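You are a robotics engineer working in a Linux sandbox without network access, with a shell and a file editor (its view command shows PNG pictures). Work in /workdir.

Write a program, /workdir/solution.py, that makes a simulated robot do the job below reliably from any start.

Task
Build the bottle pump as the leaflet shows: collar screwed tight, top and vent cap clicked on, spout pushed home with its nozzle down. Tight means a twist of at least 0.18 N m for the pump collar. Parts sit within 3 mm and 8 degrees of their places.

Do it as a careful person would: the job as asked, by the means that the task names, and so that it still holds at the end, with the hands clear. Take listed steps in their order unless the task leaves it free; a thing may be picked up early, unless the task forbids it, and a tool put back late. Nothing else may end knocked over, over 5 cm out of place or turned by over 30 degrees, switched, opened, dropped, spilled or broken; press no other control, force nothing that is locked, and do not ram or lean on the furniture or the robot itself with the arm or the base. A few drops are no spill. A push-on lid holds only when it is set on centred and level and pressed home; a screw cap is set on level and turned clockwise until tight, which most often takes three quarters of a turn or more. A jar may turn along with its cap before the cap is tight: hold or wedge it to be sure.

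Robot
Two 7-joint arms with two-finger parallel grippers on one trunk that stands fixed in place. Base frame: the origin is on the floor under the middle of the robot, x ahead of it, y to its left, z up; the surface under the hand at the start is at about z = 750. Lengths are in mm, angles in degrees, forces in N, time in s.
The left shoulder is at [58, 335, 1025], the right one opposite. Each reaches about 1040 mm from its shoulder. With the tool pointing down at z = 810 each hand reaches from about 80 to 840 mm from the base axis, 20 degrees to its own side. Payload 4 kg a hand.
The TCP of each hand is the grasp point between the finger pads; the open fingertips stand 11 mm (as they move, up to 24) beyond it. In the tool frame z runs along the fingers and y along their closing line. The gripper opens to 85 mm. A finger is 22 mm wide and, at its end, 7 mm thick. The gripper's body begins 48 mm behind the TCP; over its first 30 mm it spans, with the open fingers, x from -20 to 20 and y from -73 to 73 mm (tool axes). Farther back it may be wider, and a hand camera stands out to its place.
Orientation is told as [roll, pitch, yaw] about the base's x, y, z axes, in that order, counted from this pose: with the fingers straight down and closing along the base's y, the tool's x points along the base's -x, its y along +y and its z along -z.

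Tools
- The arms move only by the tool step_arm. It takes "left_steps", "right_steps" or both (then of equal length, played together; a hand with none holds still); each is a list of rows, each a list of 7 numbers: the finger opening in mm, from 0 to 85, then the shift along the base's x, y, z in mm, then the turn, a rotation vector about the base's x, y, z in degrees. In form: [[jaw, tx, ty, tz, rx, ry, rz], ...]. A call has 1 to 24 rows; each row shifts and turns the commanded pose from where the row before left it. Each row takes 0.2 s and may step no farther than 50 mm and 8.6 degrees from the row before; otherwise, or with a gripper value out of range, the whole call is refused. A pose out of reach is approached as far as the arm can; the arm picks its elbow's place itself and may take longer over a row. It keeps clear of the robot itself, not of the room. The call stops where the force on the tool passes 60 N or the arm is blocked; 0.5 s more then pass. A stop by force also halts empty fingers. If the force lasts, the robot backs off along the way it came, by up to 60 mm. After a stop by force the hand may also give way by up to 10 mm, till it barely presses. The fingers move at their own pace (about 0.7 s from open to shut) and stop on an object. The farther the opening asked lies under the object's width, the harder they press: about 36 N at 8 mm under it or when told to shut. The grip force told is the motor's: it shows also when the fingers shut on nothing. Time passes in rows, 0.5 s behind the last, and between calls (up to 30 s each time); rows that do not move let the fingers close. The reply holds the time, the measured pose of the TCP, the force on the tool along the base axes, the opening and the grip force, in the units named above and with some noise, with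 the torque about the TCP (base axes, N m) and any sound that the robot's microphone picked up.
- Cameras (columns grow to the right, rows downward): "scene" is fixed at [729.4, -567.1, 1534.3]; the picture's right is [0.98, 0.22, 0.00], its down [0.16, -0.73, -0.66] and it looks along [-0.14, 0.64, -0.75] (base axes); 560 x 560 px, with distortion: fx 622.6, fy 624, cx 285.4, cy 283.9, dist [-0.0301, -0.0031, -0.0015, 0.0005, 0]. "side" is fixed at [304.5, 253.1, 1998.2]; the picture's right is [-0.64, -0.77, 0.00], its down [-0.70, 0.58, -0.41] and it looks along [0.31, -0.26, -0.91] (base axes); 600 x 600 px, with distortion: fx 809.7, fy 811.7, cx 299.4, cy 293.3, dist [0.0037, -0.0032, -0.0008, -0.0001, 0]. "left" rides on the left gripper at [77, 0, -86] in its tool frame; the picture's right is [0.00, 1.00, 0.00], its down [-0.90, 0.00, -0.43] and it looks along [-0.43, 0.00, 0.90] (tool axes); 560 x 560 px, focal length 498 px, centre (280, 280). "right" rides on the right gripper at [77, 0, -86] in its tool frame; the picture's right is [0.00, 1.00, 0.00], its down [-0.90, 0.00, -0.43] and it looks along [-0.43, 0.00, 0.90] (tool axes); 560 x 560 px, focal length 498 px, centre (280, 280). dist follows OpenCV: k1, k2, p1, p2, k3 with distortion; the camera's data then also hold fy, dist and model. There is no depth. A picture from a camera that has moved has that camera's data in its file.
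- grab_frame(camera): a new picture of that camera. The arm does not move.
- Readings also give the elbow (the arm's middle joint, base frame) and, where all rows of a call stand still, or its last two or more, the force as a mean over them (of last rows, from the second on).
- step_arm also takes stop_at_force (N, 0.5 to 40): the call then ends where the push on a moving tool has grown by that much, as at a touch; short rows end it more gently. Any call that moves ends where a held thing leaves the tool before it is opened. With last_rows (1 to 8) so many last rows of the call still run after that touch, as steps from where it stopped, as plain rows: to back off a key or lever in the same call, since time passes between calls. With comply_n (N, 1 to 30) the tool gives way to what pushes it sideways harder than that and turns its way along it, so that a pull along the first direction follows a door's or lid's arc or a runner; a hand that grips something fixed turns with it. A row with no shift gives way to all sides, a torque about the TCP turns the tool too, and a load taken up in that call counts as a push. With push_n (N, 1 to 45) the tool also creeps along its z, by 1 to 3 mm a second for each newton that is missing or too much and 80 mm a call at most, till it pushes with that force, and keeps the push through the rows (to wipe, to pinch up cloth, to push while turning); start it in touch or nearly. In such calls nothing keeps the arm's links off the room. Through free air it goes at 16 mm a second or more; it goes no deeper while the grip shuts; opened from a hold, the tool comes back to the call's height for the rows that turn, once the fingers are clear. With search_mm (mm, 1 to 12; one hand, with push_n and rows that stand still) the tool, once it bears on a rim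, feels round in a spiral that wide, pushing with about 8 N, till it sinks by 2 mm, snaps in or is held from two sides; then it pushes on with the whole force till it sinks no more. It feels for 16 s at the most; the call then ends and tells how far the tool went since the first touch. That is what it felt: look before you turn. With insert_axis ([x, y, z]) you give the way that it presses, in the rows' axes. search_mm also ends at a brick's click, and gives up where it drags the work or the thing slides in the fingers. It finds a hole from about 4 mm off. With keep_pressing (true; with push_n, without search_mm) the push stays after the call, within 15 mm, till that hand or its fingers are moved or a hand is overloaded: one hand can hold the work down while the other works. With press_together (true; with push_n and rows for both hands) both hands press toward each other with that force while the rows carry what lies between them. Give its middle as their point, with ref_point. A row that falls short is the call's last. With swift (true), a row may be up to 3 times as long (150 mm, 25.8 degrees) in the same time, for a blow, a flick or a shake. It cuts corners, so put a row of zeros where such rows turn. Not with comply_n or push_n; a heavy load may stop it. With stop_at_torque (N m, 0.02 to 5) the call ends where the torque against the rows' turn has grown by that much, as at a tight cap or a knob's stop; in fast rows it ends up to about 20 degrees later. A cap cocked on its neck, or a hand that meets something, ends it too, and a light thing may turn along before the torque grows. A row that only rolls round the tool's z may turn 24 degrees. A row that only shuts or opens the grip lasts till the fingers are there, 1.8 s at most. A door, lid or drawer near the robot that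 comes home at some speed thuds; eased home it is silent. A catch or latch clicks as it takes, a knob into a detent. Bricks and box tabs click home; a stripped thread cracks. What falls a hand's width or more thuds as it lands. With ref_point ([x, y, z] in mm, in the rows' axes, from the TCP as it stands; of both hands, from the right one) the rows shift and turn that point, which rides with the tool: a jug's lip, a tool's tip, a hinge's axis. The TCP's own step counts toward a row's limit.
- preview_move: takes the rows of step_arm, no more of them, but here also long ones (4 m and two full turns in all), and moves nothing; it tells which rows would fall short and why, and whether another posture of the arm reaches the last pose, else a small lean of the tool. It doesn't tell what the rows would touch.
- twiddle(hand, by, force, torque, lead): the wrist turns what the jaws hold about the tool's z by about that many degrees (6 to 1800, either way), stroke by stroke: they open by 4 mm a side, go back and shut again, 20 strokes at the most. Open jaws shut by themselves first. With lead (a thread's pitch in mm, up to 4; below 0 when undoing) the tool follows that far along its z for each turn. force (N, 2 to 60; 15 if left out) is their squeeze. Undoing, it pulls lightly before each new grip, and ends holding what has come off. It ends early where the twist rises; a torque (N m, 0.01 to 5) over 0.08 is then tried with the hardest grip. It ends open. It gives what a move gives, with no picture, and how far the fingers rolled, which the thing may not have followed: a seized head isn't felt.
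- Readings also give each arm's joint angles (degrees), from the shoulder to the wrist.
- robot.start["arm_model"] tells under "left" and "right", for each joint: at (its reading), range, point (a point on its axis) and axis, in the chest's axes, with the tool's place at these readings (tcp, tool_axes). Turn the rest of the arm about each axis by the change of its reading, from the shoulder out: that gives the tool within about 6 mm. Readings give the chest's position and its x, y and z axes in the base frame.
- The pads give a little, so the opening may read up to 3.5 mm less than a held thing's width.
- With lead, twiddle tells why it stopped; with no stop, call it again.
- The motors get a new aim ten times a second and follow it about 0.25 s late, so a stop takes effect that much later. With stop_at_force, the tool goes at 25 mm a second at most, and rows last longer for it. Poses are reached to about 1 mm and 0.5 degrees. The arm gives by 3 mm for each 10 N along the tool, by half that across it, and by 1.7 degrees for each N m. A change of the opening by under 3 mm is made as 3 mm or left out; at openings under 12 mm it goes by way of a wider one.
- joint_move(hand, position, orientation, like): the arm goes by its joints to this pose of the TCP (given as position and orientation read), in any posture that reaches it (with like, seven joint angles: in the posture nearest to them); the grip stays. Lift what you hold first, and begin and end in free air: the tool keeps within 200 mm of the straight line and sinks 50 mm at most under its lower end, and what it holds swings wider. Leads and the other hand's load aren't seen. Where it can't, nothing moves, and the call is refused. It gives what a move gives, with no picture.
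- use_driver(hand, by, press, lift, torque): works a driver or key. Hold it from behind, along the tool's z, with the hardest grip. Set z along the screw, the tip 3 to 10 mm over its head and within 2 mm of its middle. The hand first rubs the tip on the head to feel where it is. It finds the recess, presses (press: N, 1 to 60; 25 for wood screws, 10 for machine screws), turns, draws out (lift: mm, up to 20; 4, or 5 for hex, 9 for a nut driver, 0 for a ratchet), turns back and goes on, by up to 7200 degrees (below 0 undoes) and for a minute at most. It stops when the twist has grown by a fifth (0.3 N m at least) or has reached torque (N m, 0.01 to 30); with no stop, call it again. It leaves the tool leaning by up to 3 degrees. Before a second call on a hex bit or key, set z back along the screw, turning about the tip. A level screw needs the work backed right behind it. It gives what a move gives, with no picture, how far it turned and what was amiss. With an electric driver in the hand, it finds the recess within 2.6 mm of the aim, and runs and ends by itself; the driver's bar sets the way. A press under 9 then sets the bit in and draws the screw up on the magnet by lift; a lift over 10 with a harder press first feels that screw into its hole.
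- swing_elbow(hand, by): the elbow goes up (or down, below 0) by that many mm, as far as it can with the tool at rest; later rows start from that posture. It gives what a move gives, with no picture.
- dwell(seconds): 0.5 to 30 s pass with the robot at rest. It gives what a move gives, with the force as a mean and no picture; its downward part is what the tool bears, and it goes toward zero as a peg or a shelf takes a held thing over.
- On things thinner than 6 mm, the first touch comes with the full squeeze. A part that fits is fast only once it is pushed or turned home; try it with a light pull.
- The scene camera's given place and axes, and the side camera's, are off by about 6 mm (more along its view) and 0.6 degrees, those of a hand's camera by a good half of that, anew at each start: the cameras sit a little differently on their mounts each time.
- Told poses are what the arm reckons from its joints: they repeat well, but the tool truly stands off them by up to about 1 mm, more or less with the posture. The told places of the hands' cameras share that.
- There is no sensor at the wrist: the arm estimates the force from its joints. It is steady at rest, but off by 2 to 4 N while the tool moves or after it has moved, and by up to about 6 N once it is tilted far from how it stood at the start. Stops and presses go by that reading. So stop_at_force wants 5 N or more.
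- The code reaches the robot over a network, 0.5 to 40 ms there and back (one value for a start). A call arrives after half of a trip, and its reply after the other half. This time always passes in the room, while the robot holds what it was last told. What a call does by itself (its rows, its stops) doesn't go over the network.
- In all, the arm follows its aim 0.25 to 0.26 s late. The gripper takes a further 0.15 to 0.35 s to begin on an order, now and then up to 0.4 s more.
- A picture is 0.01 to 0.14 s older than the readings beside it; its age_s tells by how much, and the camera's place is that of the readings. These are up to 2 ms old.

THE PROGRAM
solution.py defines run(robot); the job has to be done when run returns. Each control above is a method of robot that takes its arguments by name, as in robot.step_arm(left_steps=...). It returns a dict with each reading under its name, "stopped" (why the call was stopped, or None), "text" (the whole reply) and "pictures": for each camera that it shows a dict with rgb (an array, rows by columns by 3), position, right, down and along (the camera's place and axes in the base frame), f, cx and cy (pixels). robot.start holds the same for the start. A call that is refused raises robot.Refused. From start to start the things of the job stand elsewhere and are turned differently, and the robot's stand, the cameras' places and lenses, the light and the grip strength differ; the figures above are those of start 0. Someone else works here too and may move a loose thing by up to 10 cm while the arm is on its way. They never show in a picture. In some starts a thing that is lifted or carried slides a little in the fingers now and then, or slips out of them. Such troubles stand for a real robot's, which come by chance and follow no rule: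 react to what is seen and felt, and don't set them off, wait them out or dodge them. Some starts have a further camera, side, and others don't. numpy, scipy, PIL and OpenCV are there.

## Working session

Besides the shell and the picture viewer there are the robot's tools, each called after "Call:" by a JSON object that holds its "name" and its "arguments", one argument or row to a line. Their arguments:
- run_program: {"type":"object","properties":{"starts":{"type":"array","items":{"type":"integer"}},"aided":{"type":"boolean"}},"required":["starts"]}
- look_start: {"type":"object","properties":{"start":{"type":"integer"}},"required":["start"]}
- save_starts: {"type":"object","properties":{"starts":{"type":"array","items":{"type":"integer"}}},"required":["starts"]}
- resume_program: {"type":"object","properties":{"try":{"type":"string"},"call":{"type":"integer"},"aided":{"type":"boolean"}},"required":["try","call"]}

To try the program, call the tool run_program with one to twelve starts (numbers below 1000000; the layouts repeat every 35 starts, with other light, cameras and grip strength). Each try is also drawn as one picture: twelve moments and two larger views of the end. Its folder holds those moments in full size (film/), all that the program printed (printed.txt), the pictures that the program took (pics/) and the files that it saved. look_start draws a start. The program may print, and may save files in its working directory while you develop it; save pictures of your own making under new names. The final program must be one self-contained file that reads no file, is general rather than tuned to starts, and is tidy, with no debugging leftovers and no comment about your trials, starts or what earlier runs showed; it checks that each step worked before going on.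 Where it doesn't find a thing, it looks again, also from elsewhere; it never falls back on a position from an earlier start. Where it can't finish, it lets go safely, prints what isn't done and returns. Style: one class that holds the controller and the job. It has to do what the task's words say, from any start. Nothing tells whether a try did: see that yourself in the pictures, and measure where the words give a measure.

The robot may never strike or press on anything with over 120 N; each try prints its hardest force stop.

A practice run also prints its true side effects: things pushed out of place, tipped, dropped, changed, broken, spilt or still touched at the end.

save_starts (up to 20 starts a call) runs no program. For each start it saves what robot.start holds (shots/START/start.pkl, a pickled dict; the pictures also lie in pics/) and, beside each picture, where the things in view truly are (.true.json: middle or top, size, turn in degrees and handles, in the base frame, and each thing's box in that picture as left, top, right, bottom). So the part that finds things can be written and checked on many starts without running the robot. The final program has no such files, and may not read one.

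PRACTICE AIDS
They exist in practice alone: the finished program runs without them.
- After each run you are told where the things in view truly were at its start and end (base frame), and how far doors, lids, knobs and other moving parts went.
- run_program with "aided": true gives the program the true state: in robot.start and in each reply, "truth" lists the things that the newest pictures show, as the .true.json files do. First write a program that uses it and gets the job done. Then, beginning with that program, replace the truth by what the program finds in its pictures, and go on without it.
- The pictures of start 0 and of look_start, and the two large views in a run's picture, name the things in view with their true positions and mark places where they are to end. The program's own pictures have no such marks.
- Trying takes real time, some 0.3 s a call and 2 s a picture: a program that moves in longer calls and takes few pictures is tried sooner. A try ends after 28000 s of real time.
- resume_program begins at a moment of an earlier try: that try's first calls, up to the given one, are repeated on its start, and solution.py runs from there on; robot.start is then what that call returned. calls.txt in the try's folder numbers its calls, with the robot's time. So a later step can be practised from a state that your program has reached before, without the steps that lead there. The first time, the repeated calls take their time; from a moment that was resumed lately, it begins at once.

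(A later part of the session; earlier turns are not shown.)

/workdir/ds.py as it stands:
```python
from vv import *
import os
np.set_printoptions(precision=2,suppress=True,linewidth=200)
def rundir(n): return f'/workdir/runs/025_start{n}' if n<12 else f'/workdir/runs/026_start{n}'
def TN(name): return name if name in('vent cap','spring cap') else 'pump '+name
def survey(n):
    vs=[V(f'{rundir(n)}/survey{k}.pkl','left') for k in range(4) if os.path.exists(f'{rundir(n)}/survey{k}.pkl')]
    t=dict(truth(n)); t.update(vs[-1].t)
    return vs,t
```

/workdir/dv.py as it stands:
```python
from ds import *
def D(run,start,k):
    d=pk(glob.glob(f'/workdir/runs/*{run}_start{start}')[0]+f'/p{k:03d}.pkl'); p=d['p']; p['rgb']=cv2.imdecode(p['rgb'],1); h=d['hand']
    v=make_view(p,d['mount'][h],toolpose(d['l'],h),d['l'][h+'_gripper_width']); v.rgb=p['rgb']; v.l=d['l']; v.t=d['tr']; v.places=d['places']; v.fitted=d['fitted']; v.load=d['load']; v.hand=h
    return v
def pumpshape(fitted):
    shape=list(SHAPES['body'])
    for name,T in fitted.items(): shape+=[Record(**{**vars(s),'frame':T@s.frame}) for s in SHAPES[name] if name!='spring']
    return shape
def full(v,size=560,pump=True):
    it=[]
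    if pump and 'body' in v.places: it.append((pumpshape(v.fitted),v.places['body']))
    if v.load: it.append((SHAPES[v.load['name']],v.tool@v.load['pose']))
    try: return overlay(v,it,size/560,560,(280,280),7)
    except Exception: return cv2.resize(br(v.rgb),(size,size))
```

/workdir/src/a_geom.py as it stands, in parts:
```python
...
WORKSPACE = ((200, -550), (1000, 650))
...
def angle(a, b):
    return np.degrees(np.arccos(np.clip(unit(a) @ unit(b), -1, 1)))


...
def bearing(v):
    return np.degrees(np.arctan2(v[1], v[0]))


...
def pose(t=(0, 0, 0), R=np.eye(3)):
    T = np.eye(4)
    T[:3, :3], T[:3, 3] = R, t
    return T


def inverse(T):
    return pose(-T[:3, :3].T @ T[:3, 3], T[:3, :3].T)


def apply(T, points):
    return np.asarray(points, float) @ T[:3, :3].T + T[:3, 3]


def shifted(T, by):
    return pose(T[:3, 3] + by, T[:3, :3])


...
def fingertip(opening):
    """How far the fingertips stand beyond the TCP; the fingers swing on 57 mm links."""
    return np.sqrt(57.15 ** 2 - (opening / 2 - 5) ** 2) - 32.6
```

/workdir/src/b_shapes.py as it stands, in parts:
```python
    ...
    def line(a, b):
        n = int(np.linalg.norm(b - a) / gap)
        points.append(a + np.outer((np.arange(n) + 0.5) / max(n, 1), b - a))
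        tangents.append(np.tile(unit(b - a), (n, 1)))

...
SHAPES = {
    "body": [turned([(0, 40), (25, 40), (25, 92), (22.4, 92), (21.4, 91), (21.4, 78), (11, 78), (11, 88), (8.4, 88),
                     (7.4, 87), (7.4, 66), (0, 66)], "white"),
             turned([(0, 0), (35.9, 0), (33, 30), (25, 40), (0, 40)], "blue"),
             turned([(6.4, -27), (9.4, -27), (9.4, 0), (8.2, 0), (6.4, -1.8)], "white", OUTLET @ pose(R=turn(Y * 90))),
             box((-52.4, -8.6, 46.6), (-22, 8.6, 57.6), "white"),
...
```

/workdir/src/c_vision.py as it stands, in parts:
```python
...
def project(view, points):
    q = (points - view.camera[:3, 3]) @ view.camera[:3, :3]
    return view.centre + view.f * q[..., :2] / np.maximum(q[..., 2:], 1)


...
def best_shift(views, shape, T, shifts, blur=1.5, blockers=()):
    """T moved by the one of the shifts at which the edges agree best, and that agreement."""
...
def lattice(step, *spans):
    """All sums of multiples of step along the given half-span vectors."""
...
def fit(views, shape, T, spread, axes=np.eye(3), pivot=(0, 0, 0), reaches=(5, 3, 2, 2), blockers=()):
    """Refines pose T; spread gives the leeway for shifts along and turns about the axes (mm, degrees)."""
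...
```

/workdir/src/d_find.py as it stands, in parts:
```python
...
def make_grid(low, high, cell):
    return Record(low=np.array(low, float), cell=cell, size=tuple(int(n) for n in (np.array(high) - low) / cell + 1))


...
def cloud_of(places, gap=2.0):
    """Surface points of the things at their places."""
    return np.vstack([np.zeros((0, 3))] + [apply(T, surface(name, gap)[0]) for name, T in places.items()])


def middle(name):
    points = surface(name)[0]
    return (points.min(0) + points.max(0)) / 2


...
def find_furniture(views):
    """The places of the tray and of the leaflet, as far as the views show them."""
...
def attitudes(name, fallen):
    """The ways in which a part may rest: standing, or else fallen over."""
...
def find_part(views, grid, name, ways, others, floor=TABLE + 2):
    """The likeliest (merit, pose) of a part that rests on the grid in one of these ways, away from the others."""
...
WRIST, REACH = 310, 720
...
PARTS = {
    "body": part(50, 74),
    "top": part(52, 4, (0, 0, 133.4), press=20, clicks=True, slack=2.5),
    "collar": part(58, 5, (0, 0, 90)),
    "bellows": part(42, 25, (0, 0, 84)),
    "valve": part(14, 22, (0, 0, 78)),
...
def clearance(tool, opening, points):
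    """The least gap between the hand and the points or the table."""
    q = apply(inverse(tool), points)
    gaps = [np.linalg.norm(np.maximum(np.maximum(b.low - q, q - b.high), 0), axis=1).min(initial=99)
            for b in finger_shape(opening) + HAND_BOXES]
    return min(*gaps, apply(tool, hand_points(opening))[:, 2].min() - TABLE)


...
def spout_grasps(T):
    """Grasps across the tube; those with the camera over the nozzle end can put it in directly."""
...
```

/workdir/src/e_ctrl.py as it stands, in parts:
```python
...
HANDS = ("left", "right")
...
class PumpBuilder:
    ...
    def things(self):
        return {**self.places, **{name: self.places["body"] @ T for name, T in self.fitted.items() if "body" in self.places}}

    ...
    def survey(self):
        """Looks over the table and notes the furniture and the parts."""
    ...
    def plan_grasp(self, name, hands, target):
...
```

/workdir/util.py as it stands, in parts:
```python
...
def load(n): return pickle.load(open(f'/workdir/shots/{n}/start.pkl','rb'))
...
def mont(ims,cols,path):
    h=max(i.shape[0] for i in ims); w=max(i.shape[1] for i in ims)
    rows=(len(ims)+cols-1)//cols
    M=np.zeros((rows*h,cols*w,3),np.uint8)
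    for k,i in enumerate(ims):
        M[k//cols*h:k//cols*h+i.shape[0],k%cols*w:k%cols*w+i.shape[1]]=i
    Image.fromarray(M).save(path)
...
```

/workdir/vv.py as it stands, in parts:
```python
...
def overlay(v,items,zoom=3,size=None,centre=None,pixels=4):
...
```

View /workdir/v/a.png

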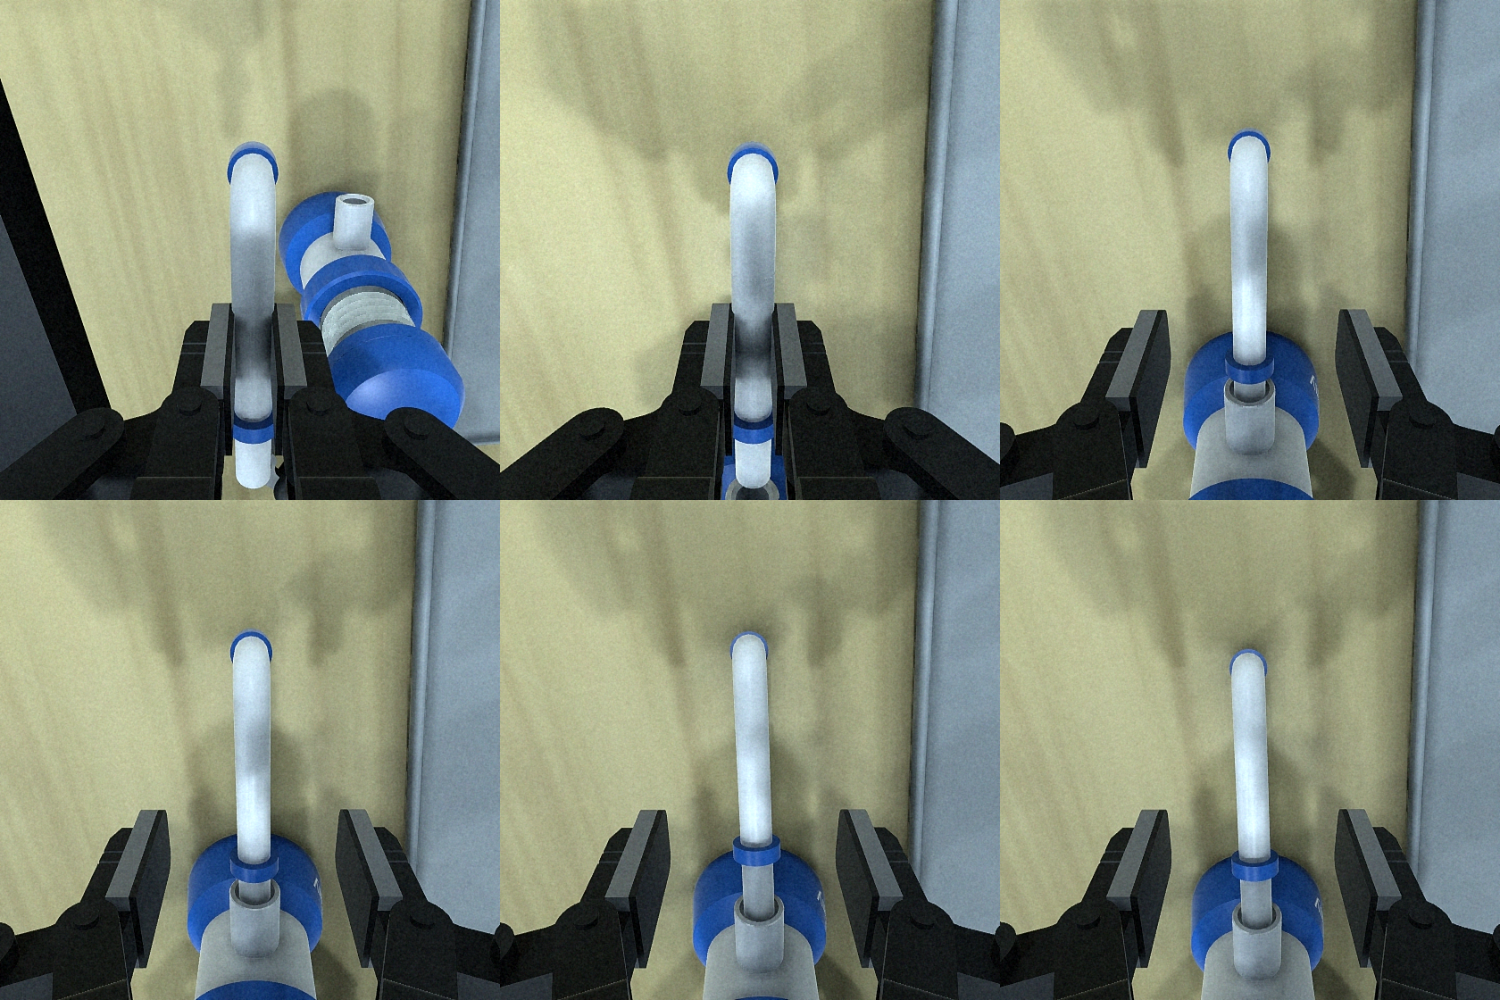

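```bash
cd /workdir; cat > e20.py <<'E'
from dv import *
for k in (56,57,58,59,60,61):
    v=D('030',1,k); print(k,v.l['right_position'],v.l['right_wrist_force'],v.t['pump body']['centre'])
    if k>=58:
        f={a:b for a,b in v.fitted.items() if a!='spout'}; sh=pumpshape(f); bl=[(SHAPES['spout'],v.places['body']@v.fitted['spout'])] if 'spout' in v.fitted else []
        T,_=best_shift([v],sh,v.places['body'],lattice(0.8,X*4,Y*26),blockers=bl); T,s=fit([v],sh,T,[3,3,0,0,0,4],blockers=bl); print('   ',T[:3,3].round(1),s)
v=D('030',2,53); print(v.places['spout'].round(2), v.places.get('leaflet'))
ims=[overlay(v,[(SHAPES['spout'],v.places['spout']),(SHAPES['tray'],v.places['tray'])]+([(SHAPES['leaflet'],v.places['leaflet'])] if 'leaflet' in v.places else []),1.2,560,(280,280))]
ims.append(cv2.resize(br(load(2)['pictures']['scene']['rgb']),(672,672)))
mont(ims,2,'v/a.png')
E
./py e20.py
```

```text
56 [381.1, -57.3, 808.2] [-0.4, 2.7, -1.7] [387.0, -3.0, 796.0]
57 [381.1, -57.3, 808.2] [-0.3, 3.0, -1.8] [387.0, -3.0, 796.0]
58 [381.0, -57.1, 808.2] [-1.7, 3.3, -1.5] [386.0, -3.0, 796.0]
    [387.1  -1.6 750.2] 0.7696071877959841
59 [381.8, -67.0, 808.1] [-2.2, 2.8, -3.0] [388.0, -13.0, 796.0]
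    [388.4 -11.6 750.2] 0.7483895854728175
60 [381.6, -75.5, 808.5] [-1.2, 2.8, -2.1] [387.0, -21.0, 796.0]
    [388.2 -20.2 750.2] 0.7036899275327659
61 [381.8, -80.1, 808.4] [-1.1, 2.6, -2.1] [387.0, -26.0, 796.0]
    [387.9 -25.1 750.2] 0.6935953278172065Traceback (most recent call last):
  File "/workdir/e20.py", line 7, in <module>
    v=D('030',2,53); print(v.places['spout'].round(2), v.places.get('leaflet'))
                           ~~~~~~~~^^^^^^^^^
KeyError: 'spout'
```

View /workdir/v/a.png

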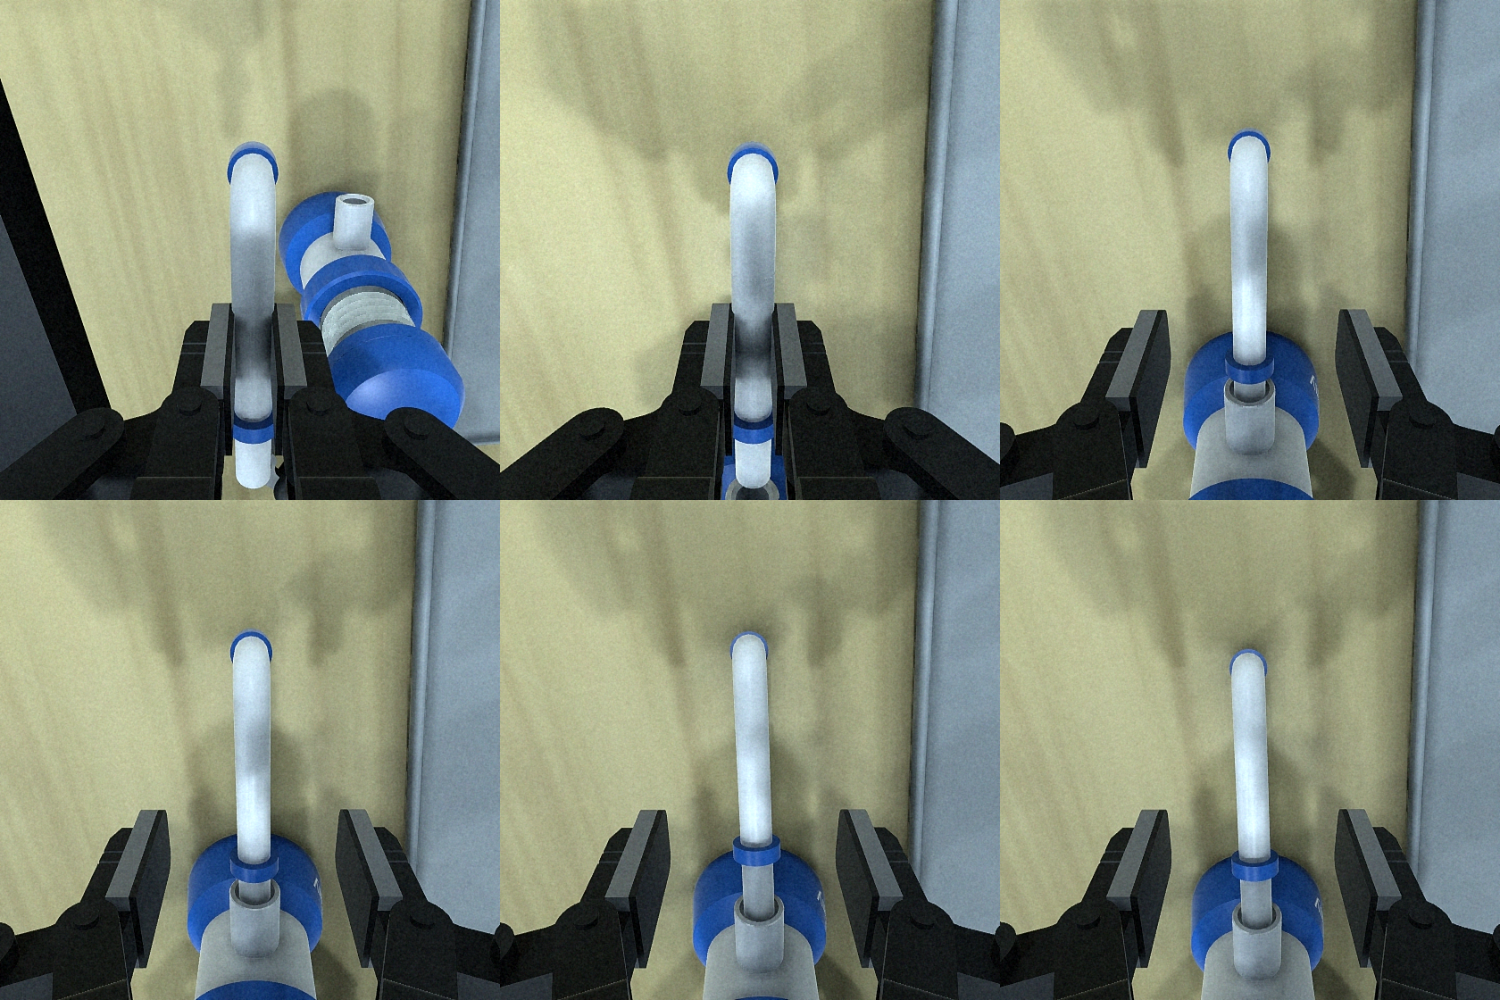

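```bash
cd /workdir; cat > e20.py <<'E'
from dv import *
v=D('030',2,53); P=D('030',2,51).places; print(P['spout'].round(2), P.get('leaflet'))
ims=[overlay(v,[(SHAPES['spout'],P['spout']),(SHAPES['tray'],P['tray'])]+([(SHAPES['leaflet'],P['leaflet'])] if 'leaflet' in P else []),1.2,560,(280,280))]
ims.append(cv2.resize(br(load(2)['pictures']['scene']['rgb']),(672,672)))
mont(ims,2,'v/a.png')
pts=cloud_of(P,3.0); sh=np.array([58,335,1025.])
res=[]
for c,G in spout_grasps(P['spout']):
    arm=G[:3,3]-WRIST*G[:3,2]-sh
    res.append((c,clearance(G,23,pts[np.abs(pts-G[:3,3]).max(1)<230]),max(np.linalg.norm(arm),np.linalg.norm(arm+110*Z)),bearing(-G[:3,0]),angle(G[:3,2],-Z)))
res=np.array(res); print(res[(res[:,1]>0.8)].round(1)[:10], (res[:,1]>0.8).sum(), (res[:,2]<720).sum())
print(res[res[:,2]<720][np.argsort(-res[res[:,2]<720][:,1])][:10].round(1))
E
./py e20.py
```

```text
[[ -0.46  -0.05   0.89 828.2 ]
 [ -0.87  -0.16  -0.46 276.58]
 [  0.16  -0.99   0.03 753.36]
 [  0.     0.     0.     1.  ]] [[  0.05   1.    -0.   825.72]
 [ -1.     0.05  -0.   -15.22]
 [ -0.     0.     1.   754.09]
 [  0.     0.     0.     1.  ]]
[[   4.2    1.8  769.1   62.3    0.7]
 [  10.9    1.1  854.3   62.3   20.8]
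 [  11.6    2.1  892.    62.3   24.9]
 [   5.5    1.2  752.    62.3   10.7]
 [  12.1    0.9  874.2   62.3   30.3]
 [  12.1    0.8  907.    62.3   33. ]
 [  13.8    1.1  854.3 -117.7   20.8]
 [  14.6    2.1  892.  -117.7   24.9]
 [  19.2    1.8  769.1 -117.7    0.7]
 [  15.1    0.9  874.2 -117.7   30.3]] 12 234
[[  2.6   0.  705.8  62.3  18.4]
 [  3.6   0.  705.9  62.3  18.4]
 [  4.4   0.  709.1  62.3  18.4]
 [  3.4   0.  708.9  62.3  18.4]
 [  2.6   0.  701.9  62.3  18.4]
 [  3.6   0.  702.   62.3  18.4]
 [  4.8   0.  642.2  62.3  29.4]
 [  4.6   0.  702.2  62.3  18.4]
 [  5.6   0.  645.6  62.3  29.4]
 [  5.6   0.  687.6  62.3  16. ]]
```

View /workdir/v/a.png

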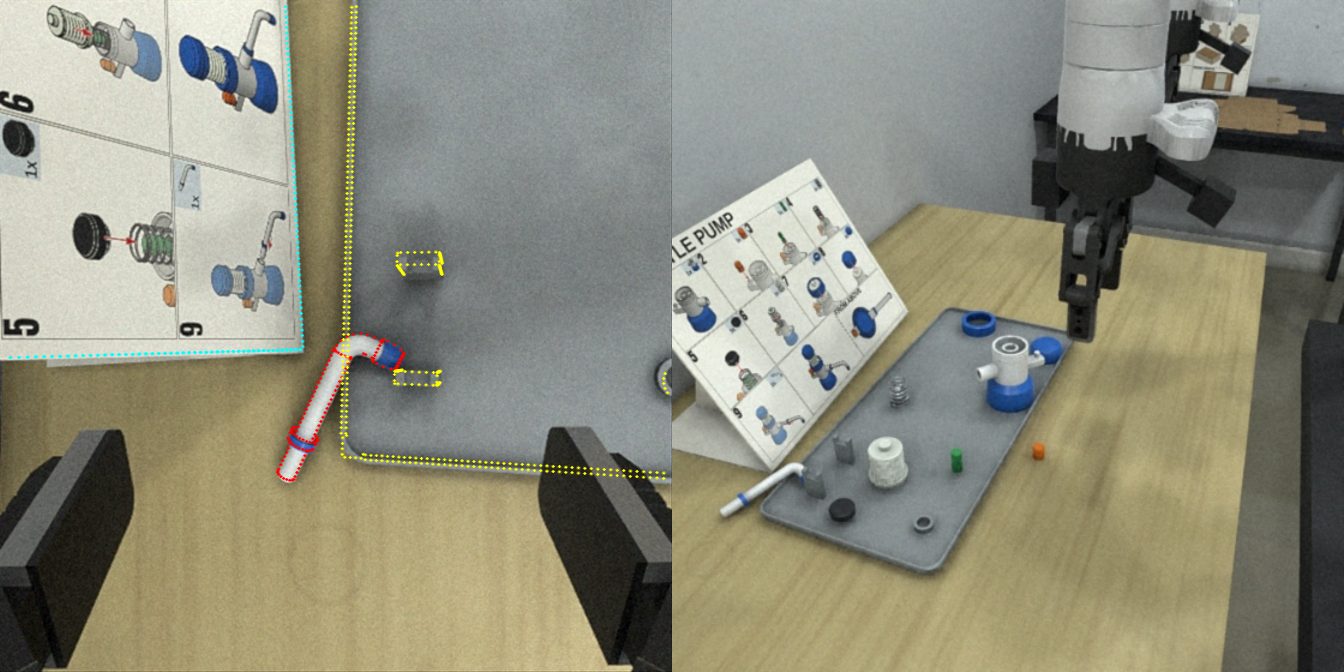

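```bash
cd /workdir; cat ds.py; cat ev1.py | head -40
```

```text
from vv import *
import os
np.set_printoptions(precision=2,suppress=True,linewidth=200)
def rundir(n): return f'/workdir/runs/025_start{n}' if n<12 else f'/workdir/runs/026_start{n}'
def TN(name): return name if name in('vent cap','spring cap') else 'pump '+name
def survey(n):
    vs=[V(f'{rundir(n)}/survey{k}.pkl','left') for k in range(4) if os.path.exists(f'{rundir(n)}/survey{k}.pkl')]
    t=dict(truth(n)); t.update(vs[-1].t)
    return vs,t
from ds import *
import time,sys
cv2.setNumThreads(1)
names=['body','top','collar','bellows','valve','vent cap','spout','spring cap','spring']
tt={n:0 for n in names+['f']}
for n in map(int,sys.argv[1:]):
    vs,t=survey(n); g=make_grid(*WORKSPACE,2.5); line=[]
    t0=time.time(); pl=find_furniture(vs); sc=pl.pop('_'); tt['f']+=time.time()-t0
    tr=t['pump kit tray']; lf=t['pump leaflet']
    line.append(f"T{sc[0]*100:.0f} {np.linalg.norm(pl['tray'][:2,3]-tr['centre'][:2]):.0f} {wrap(bearing(pl['tray'][:3,0])-tr['yaw']):.0f} L{sc[1]*100:.0f}"+(" %3.0f %3.0f"%tuple(apply(pl['leaflet'],[0,96.5,0])[:2]-lf['centre'][:2]) if 'leaflet' in pl else f" ({lf['centre'][0]-96.5})"))
    for name in names:
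        t0=time.time(); r=find_part(vs,g,name,pl); tt[name]+=time.time()-t0; pl[name]=r[0][1]
        c=np.array(t[TN(name)]['centre']); e=[np.linalg.norm((apply(x[1],middle(name))-c)[:2]) for x in r]
        good=[x for x,d in zip(r,e) if d<10]; bad=[x for x,d in zip(r,e) if d>=10]
        line.append(('!' if e[0]>=10 else ' ')+(f'{good[0][0]*100:2.0f}' if good else ' -')+'/'+(f'{bad[0][0]*100:2.0f}' if bad else '- '))
    print(f'{n:2d}',' '.join(line[1:]),line[0],flush=True)
print({k:round(v,1) for k,v in tt.items()})
```

```bash
cd /workdir; cat > mkplaces.py <<'E'
from ds import *
import sys
cv2.setNumThreads(1)
for n in map(int,sys.argv[1:]):
    vs,t=survey(n); pl=find_furniture(vs)
    for name in PARTS:
        m,T=find_part(vs,make_grid(*WORKSPACE,2.5),name,attitudes(name,False),pl)
        c=np.array(t[TN(name)]['centre']); T=shifted(T,c-apply(T,middle(name))) if name!='body' else shifted(T,(c-apply(T,middle(name)))*[1,1,0]); pl[name]=T
    pickle.dump(pl,open(f'v/places{n}.pkl','wb'))
E
(./py mkplaces.py $(seq 0 11) & ./py mkplaces.py $(seq 12 23); wait)
cat > evg.py <<'E'
from ds import *
import sys
exec(open('src/e_ctrl.py').read())
def note(*a,**k): pass
order=['body','vent cap','valve','spring','spring cap','bellows','collar','top','spout']
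class F(PumpBuilder):
    def __init__(s,pl):
        s.places=dict(pl); s.fitted={}; s.load=None; s.steadying=False; s.shoulder={'left':np.array([58,335,1025.]),'right':np.array([58,-335,1025.])}
    def make_room(s,h): pass
    def route(s,*a): return []
    def search(s,n): pass
for n in map(int,sys.argv[1:]):
    f=F(pk(f'v/places{n}.pkl')); line=[]
    for name in order:
        try:
            h,G=f.plan_grasp(name,HANDS,None); pts=cloud_of(f.things(),3)
            line.append(f"{h[0]}{clearance(G,PARTS[name].width+11,pts):4.1f}/{angle(G[:3,2],-Z):2.0f}"+(f" x{(inverse(f.places[name])@G@pose(Z*fingertip(12)))[0,3]:.0f} {(inverse(G)@f.places[name])[0,0]:.0f} r{angle(f.places[name][:3,2],Z):.0f}" if name=='spout' else ''))
        except RuntimeError: line.append('  NONE  ')
        del f.places[name]
    print(f'{n:2d}',' '.join(line),flush=True)
E
(./py evg.py $(seq 0 11) > v/o1 & ./py evg.py $(seq 12 23) > v/o2; wait; cat v/o1 v/o2)
```

```text
 0 r 5.5/ 0 l 1.7/ 4 l 5.5/ 0 l 5.5/ 8 l 1.2/24 l 5.5/ 0 r 4.9/10 r 4.8/ 2 l 1.2/ 8 x58 1 r92
 1 l 5.5/ 0 l 5.5/ 2 l 5.5/ 0 l 5.5/ 1 l 5.5/ 1 l 5.5/ 0 r 5.5/ 1 l 5.5/ 1 l 5.6/ 1 x50 1 r2
 2 l 5.5/ 0 l 5.5/ 1 l 5.5/ 1 l 5.5/12 l 5.5/ 0 l 5.5/ 0 r 5.5/ 0 r 5.2/ 2   NONE  
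 3 l 5.5/ 0 l 5.5/40 l 5.5/ 2 l 5.5/ 2 l 5.5/ 8 r 5.5/ 0 r 5.4/ 3 l 5.5/ 1 l 4.7/ 8 x50 -1 r62
 4 l 5.5/ 0 l 1.1/ 2 l 5.5/ 1 l 5.5/ 1 l 5.5/ 8 r 5.5/16 r 5.5/ 9 r 5.5/ 0 l 5.5/ 8 x58 1 r61
 5 l 5.5/ 0 l 5.3/17 l 5.5/ 1 l 5.5/24 l 5.5/ 0 l 5.5/ 9 r 4.5/10 l 4.9/ 8 l 4.7/ 8 x58 1 r2
 6 l 5.5/ 0 l 2.1/ 1 l 5.5/ 4 l 5.5/ 0 l 3.4/ 0 r 5.5/ 0 r 4.2/ 4 r 4.9/ 2 l 2.0/ 2 x58 1 r116
 7 l 5.5/ 0 l 5.5/ 1 l 5.5/ 1 l 5.5/ 1 l 5.5/ 0 l 5.5/ 0 l 5.5/ 0 l 5.5/ 1 l 1.1/16 x68 1 r93
 8 l 5.5/ 0 l 4.6/ 1 l 5.5/ 0 l 5.6/ 2 l 3.5/11 l 5.5/ 0 r 5.5/17 r 3.5/ 1 l 5.6/ 9 x58 1 r57
 9 l 5.5/ 0 l 1.9/ 0 l 5.5/ 0 r 5.5/ 1 l 3.8/24 l 5.5/ 9 r 5.2/ 2 r 4.7/ 1 l 5.4/ 8 x58 1 r4
10 l 5.5/ 0 l 2.9/ 1 l 5.5/ 1 l 5.5/14 l 5.0/ 2 r 5.5/ 9 r 4.5/ 1 r 3.2/ 1 l 4.1/ 2 x58 1 r94
11 l 5.5/ 1 l 4.9/ 8 l 5.5/ 1 l 5.5/ 1 l 3.4/24 l 5.5/ 9 r 5.5/ 1 r 5.5/ 1 l 5.6/ 3 x50 1 r4
12 l 5.5/ 0 l 5.5/ 1 l 5.5/ 1 l 5.5/ 1 l 5.5/ 1 l 5.5/ 0 r 5.5/ 0 l 5.5/ 1 l 0.8/ 9 x58 1 r93
13 l 5.5/ 0 l 2.8/ 1 l 5.5/ 1 l 5.5/23 l 5.5/ 1 l 5.5/ 9 r 5.5/ 0 l 4.8/ 1 l 4.3/ 3 x68 -1 r94
14 l 5.5/ 0 l 3.5/ 1 l 5.5/ 1 l 5.6/ 2 l 5.4/15 l 5.5/ 0 r 4.0/ 1 l 5.5/ 1   NONE  
15 l 5.5/ 0 l 5.5/ 1 l 5.5/ 0 l 5.6/ 3 l 5.5/ 1 l 5.5/ 1 l 5.5/ 1 l 5.5/ 0 l 3.0/ 9 x58 1 r96
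16 r 5.5/ 0 l 3.0/ 2 l 5.5/ 1 r 5.5/18 l 4.8/ 0 r 5.5/ 0 r 3.9/ 1 r 5.5/ 0 l 5.6/ 3 x50 1 r5
17 l 5.5/ 0 l 4.9/ 8 l 5.5/ 1 l 5.6/ 1 l 5.5/ 9 l 5.5/11 l 5.5/ 1 l 5.5/ 1 l 5.6/ 2 x58 1 r2
18 l 5.5/ 0 l 5.5/ 1 l 5.5/ 0 l 5.5/ 2 l 5.5/ 1 r 5.5/ 8 r 5.0/ 1 l 3.7/ 0   NONE  
19 l 5.5/ 0 l 5.3/ 1 l 5.5/ 0 r 5.5/ 2 l 5.5/ 1 l 5.5/ 0 l 5.5/ 1 l 5.5/ 1 l 5.6/ 2 x68 1 r61
20 l 5.5/ 0   NONE   l 5.5/ 1 l 5.5/ 5 l 5.5/ 1 l 5.5/ 8 r 4.9/ 1 l 3.5/ 1 l 5.6/ 8 x50 1 r3
21 l 5.5/ 0 l 4.7/15 l 5.5/ 1 l 5.5/ 1 l 5.5/ 1 l 5.5/ 0 l 5.1/ 1 l 3.9/ 1 l 3.9/ 8 x58 1 r95
22 l 5.5/ 0 l 4.3/ 7 l 5.5/ 0 l 5.5/ 6 l 5.5/ 0 l 5.5/ 0 r 5.5/ 0 l 5.5/ 1 l 5.6/ 3 x58 1 r95
23 r 5.5/ 0 l 0.9/ 2 l 5.5/ 0 l 5.5/ 8 l 3.8/24 r 5.5/ 8 r 5.5/ 1 r 4.7/ 2 l 5.6/ 3 x58 1 r93
```

```bash
cd /workdir; cat > e21.py <<'E'
from ds import *
ims=[]
for n,name in ((0,'vent cap'),(4,'vent cap'),(20,'vent cap'),(23,'vent cap'),(0,'spring cap'),(9,'vent cap'),(14,'spout'),(18,'spout'),(0,'spout'),(7,'spout'),(12,'spout'),(6,'spout')):
    vs,t=survey(n); pl=pk(f'v/places{n}.pkl'); c=apply(pl[name],middle(name))
    v=min(vs,key=lambda v:np.linalg.norm(project(v,c)-[280,220]))
    u=project(v,c); o=u-110; M=np.array([[1.7,0,-o[0]*1.7],[0,1.7,-o[1]*1.7]])
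    im=br(cv2.warpAffine(v.rgb,M,(374,374),flags=cv2.INTER_CUBIC)).copy(); cv2.putText(im,f'{n} {name} {c.round()}',(5,20),0,0.5,(255,0,0),1); ims.append(im)
mont(ims,4,'v/a.png')
E
./py e21.py
```

```text
(no output)
```

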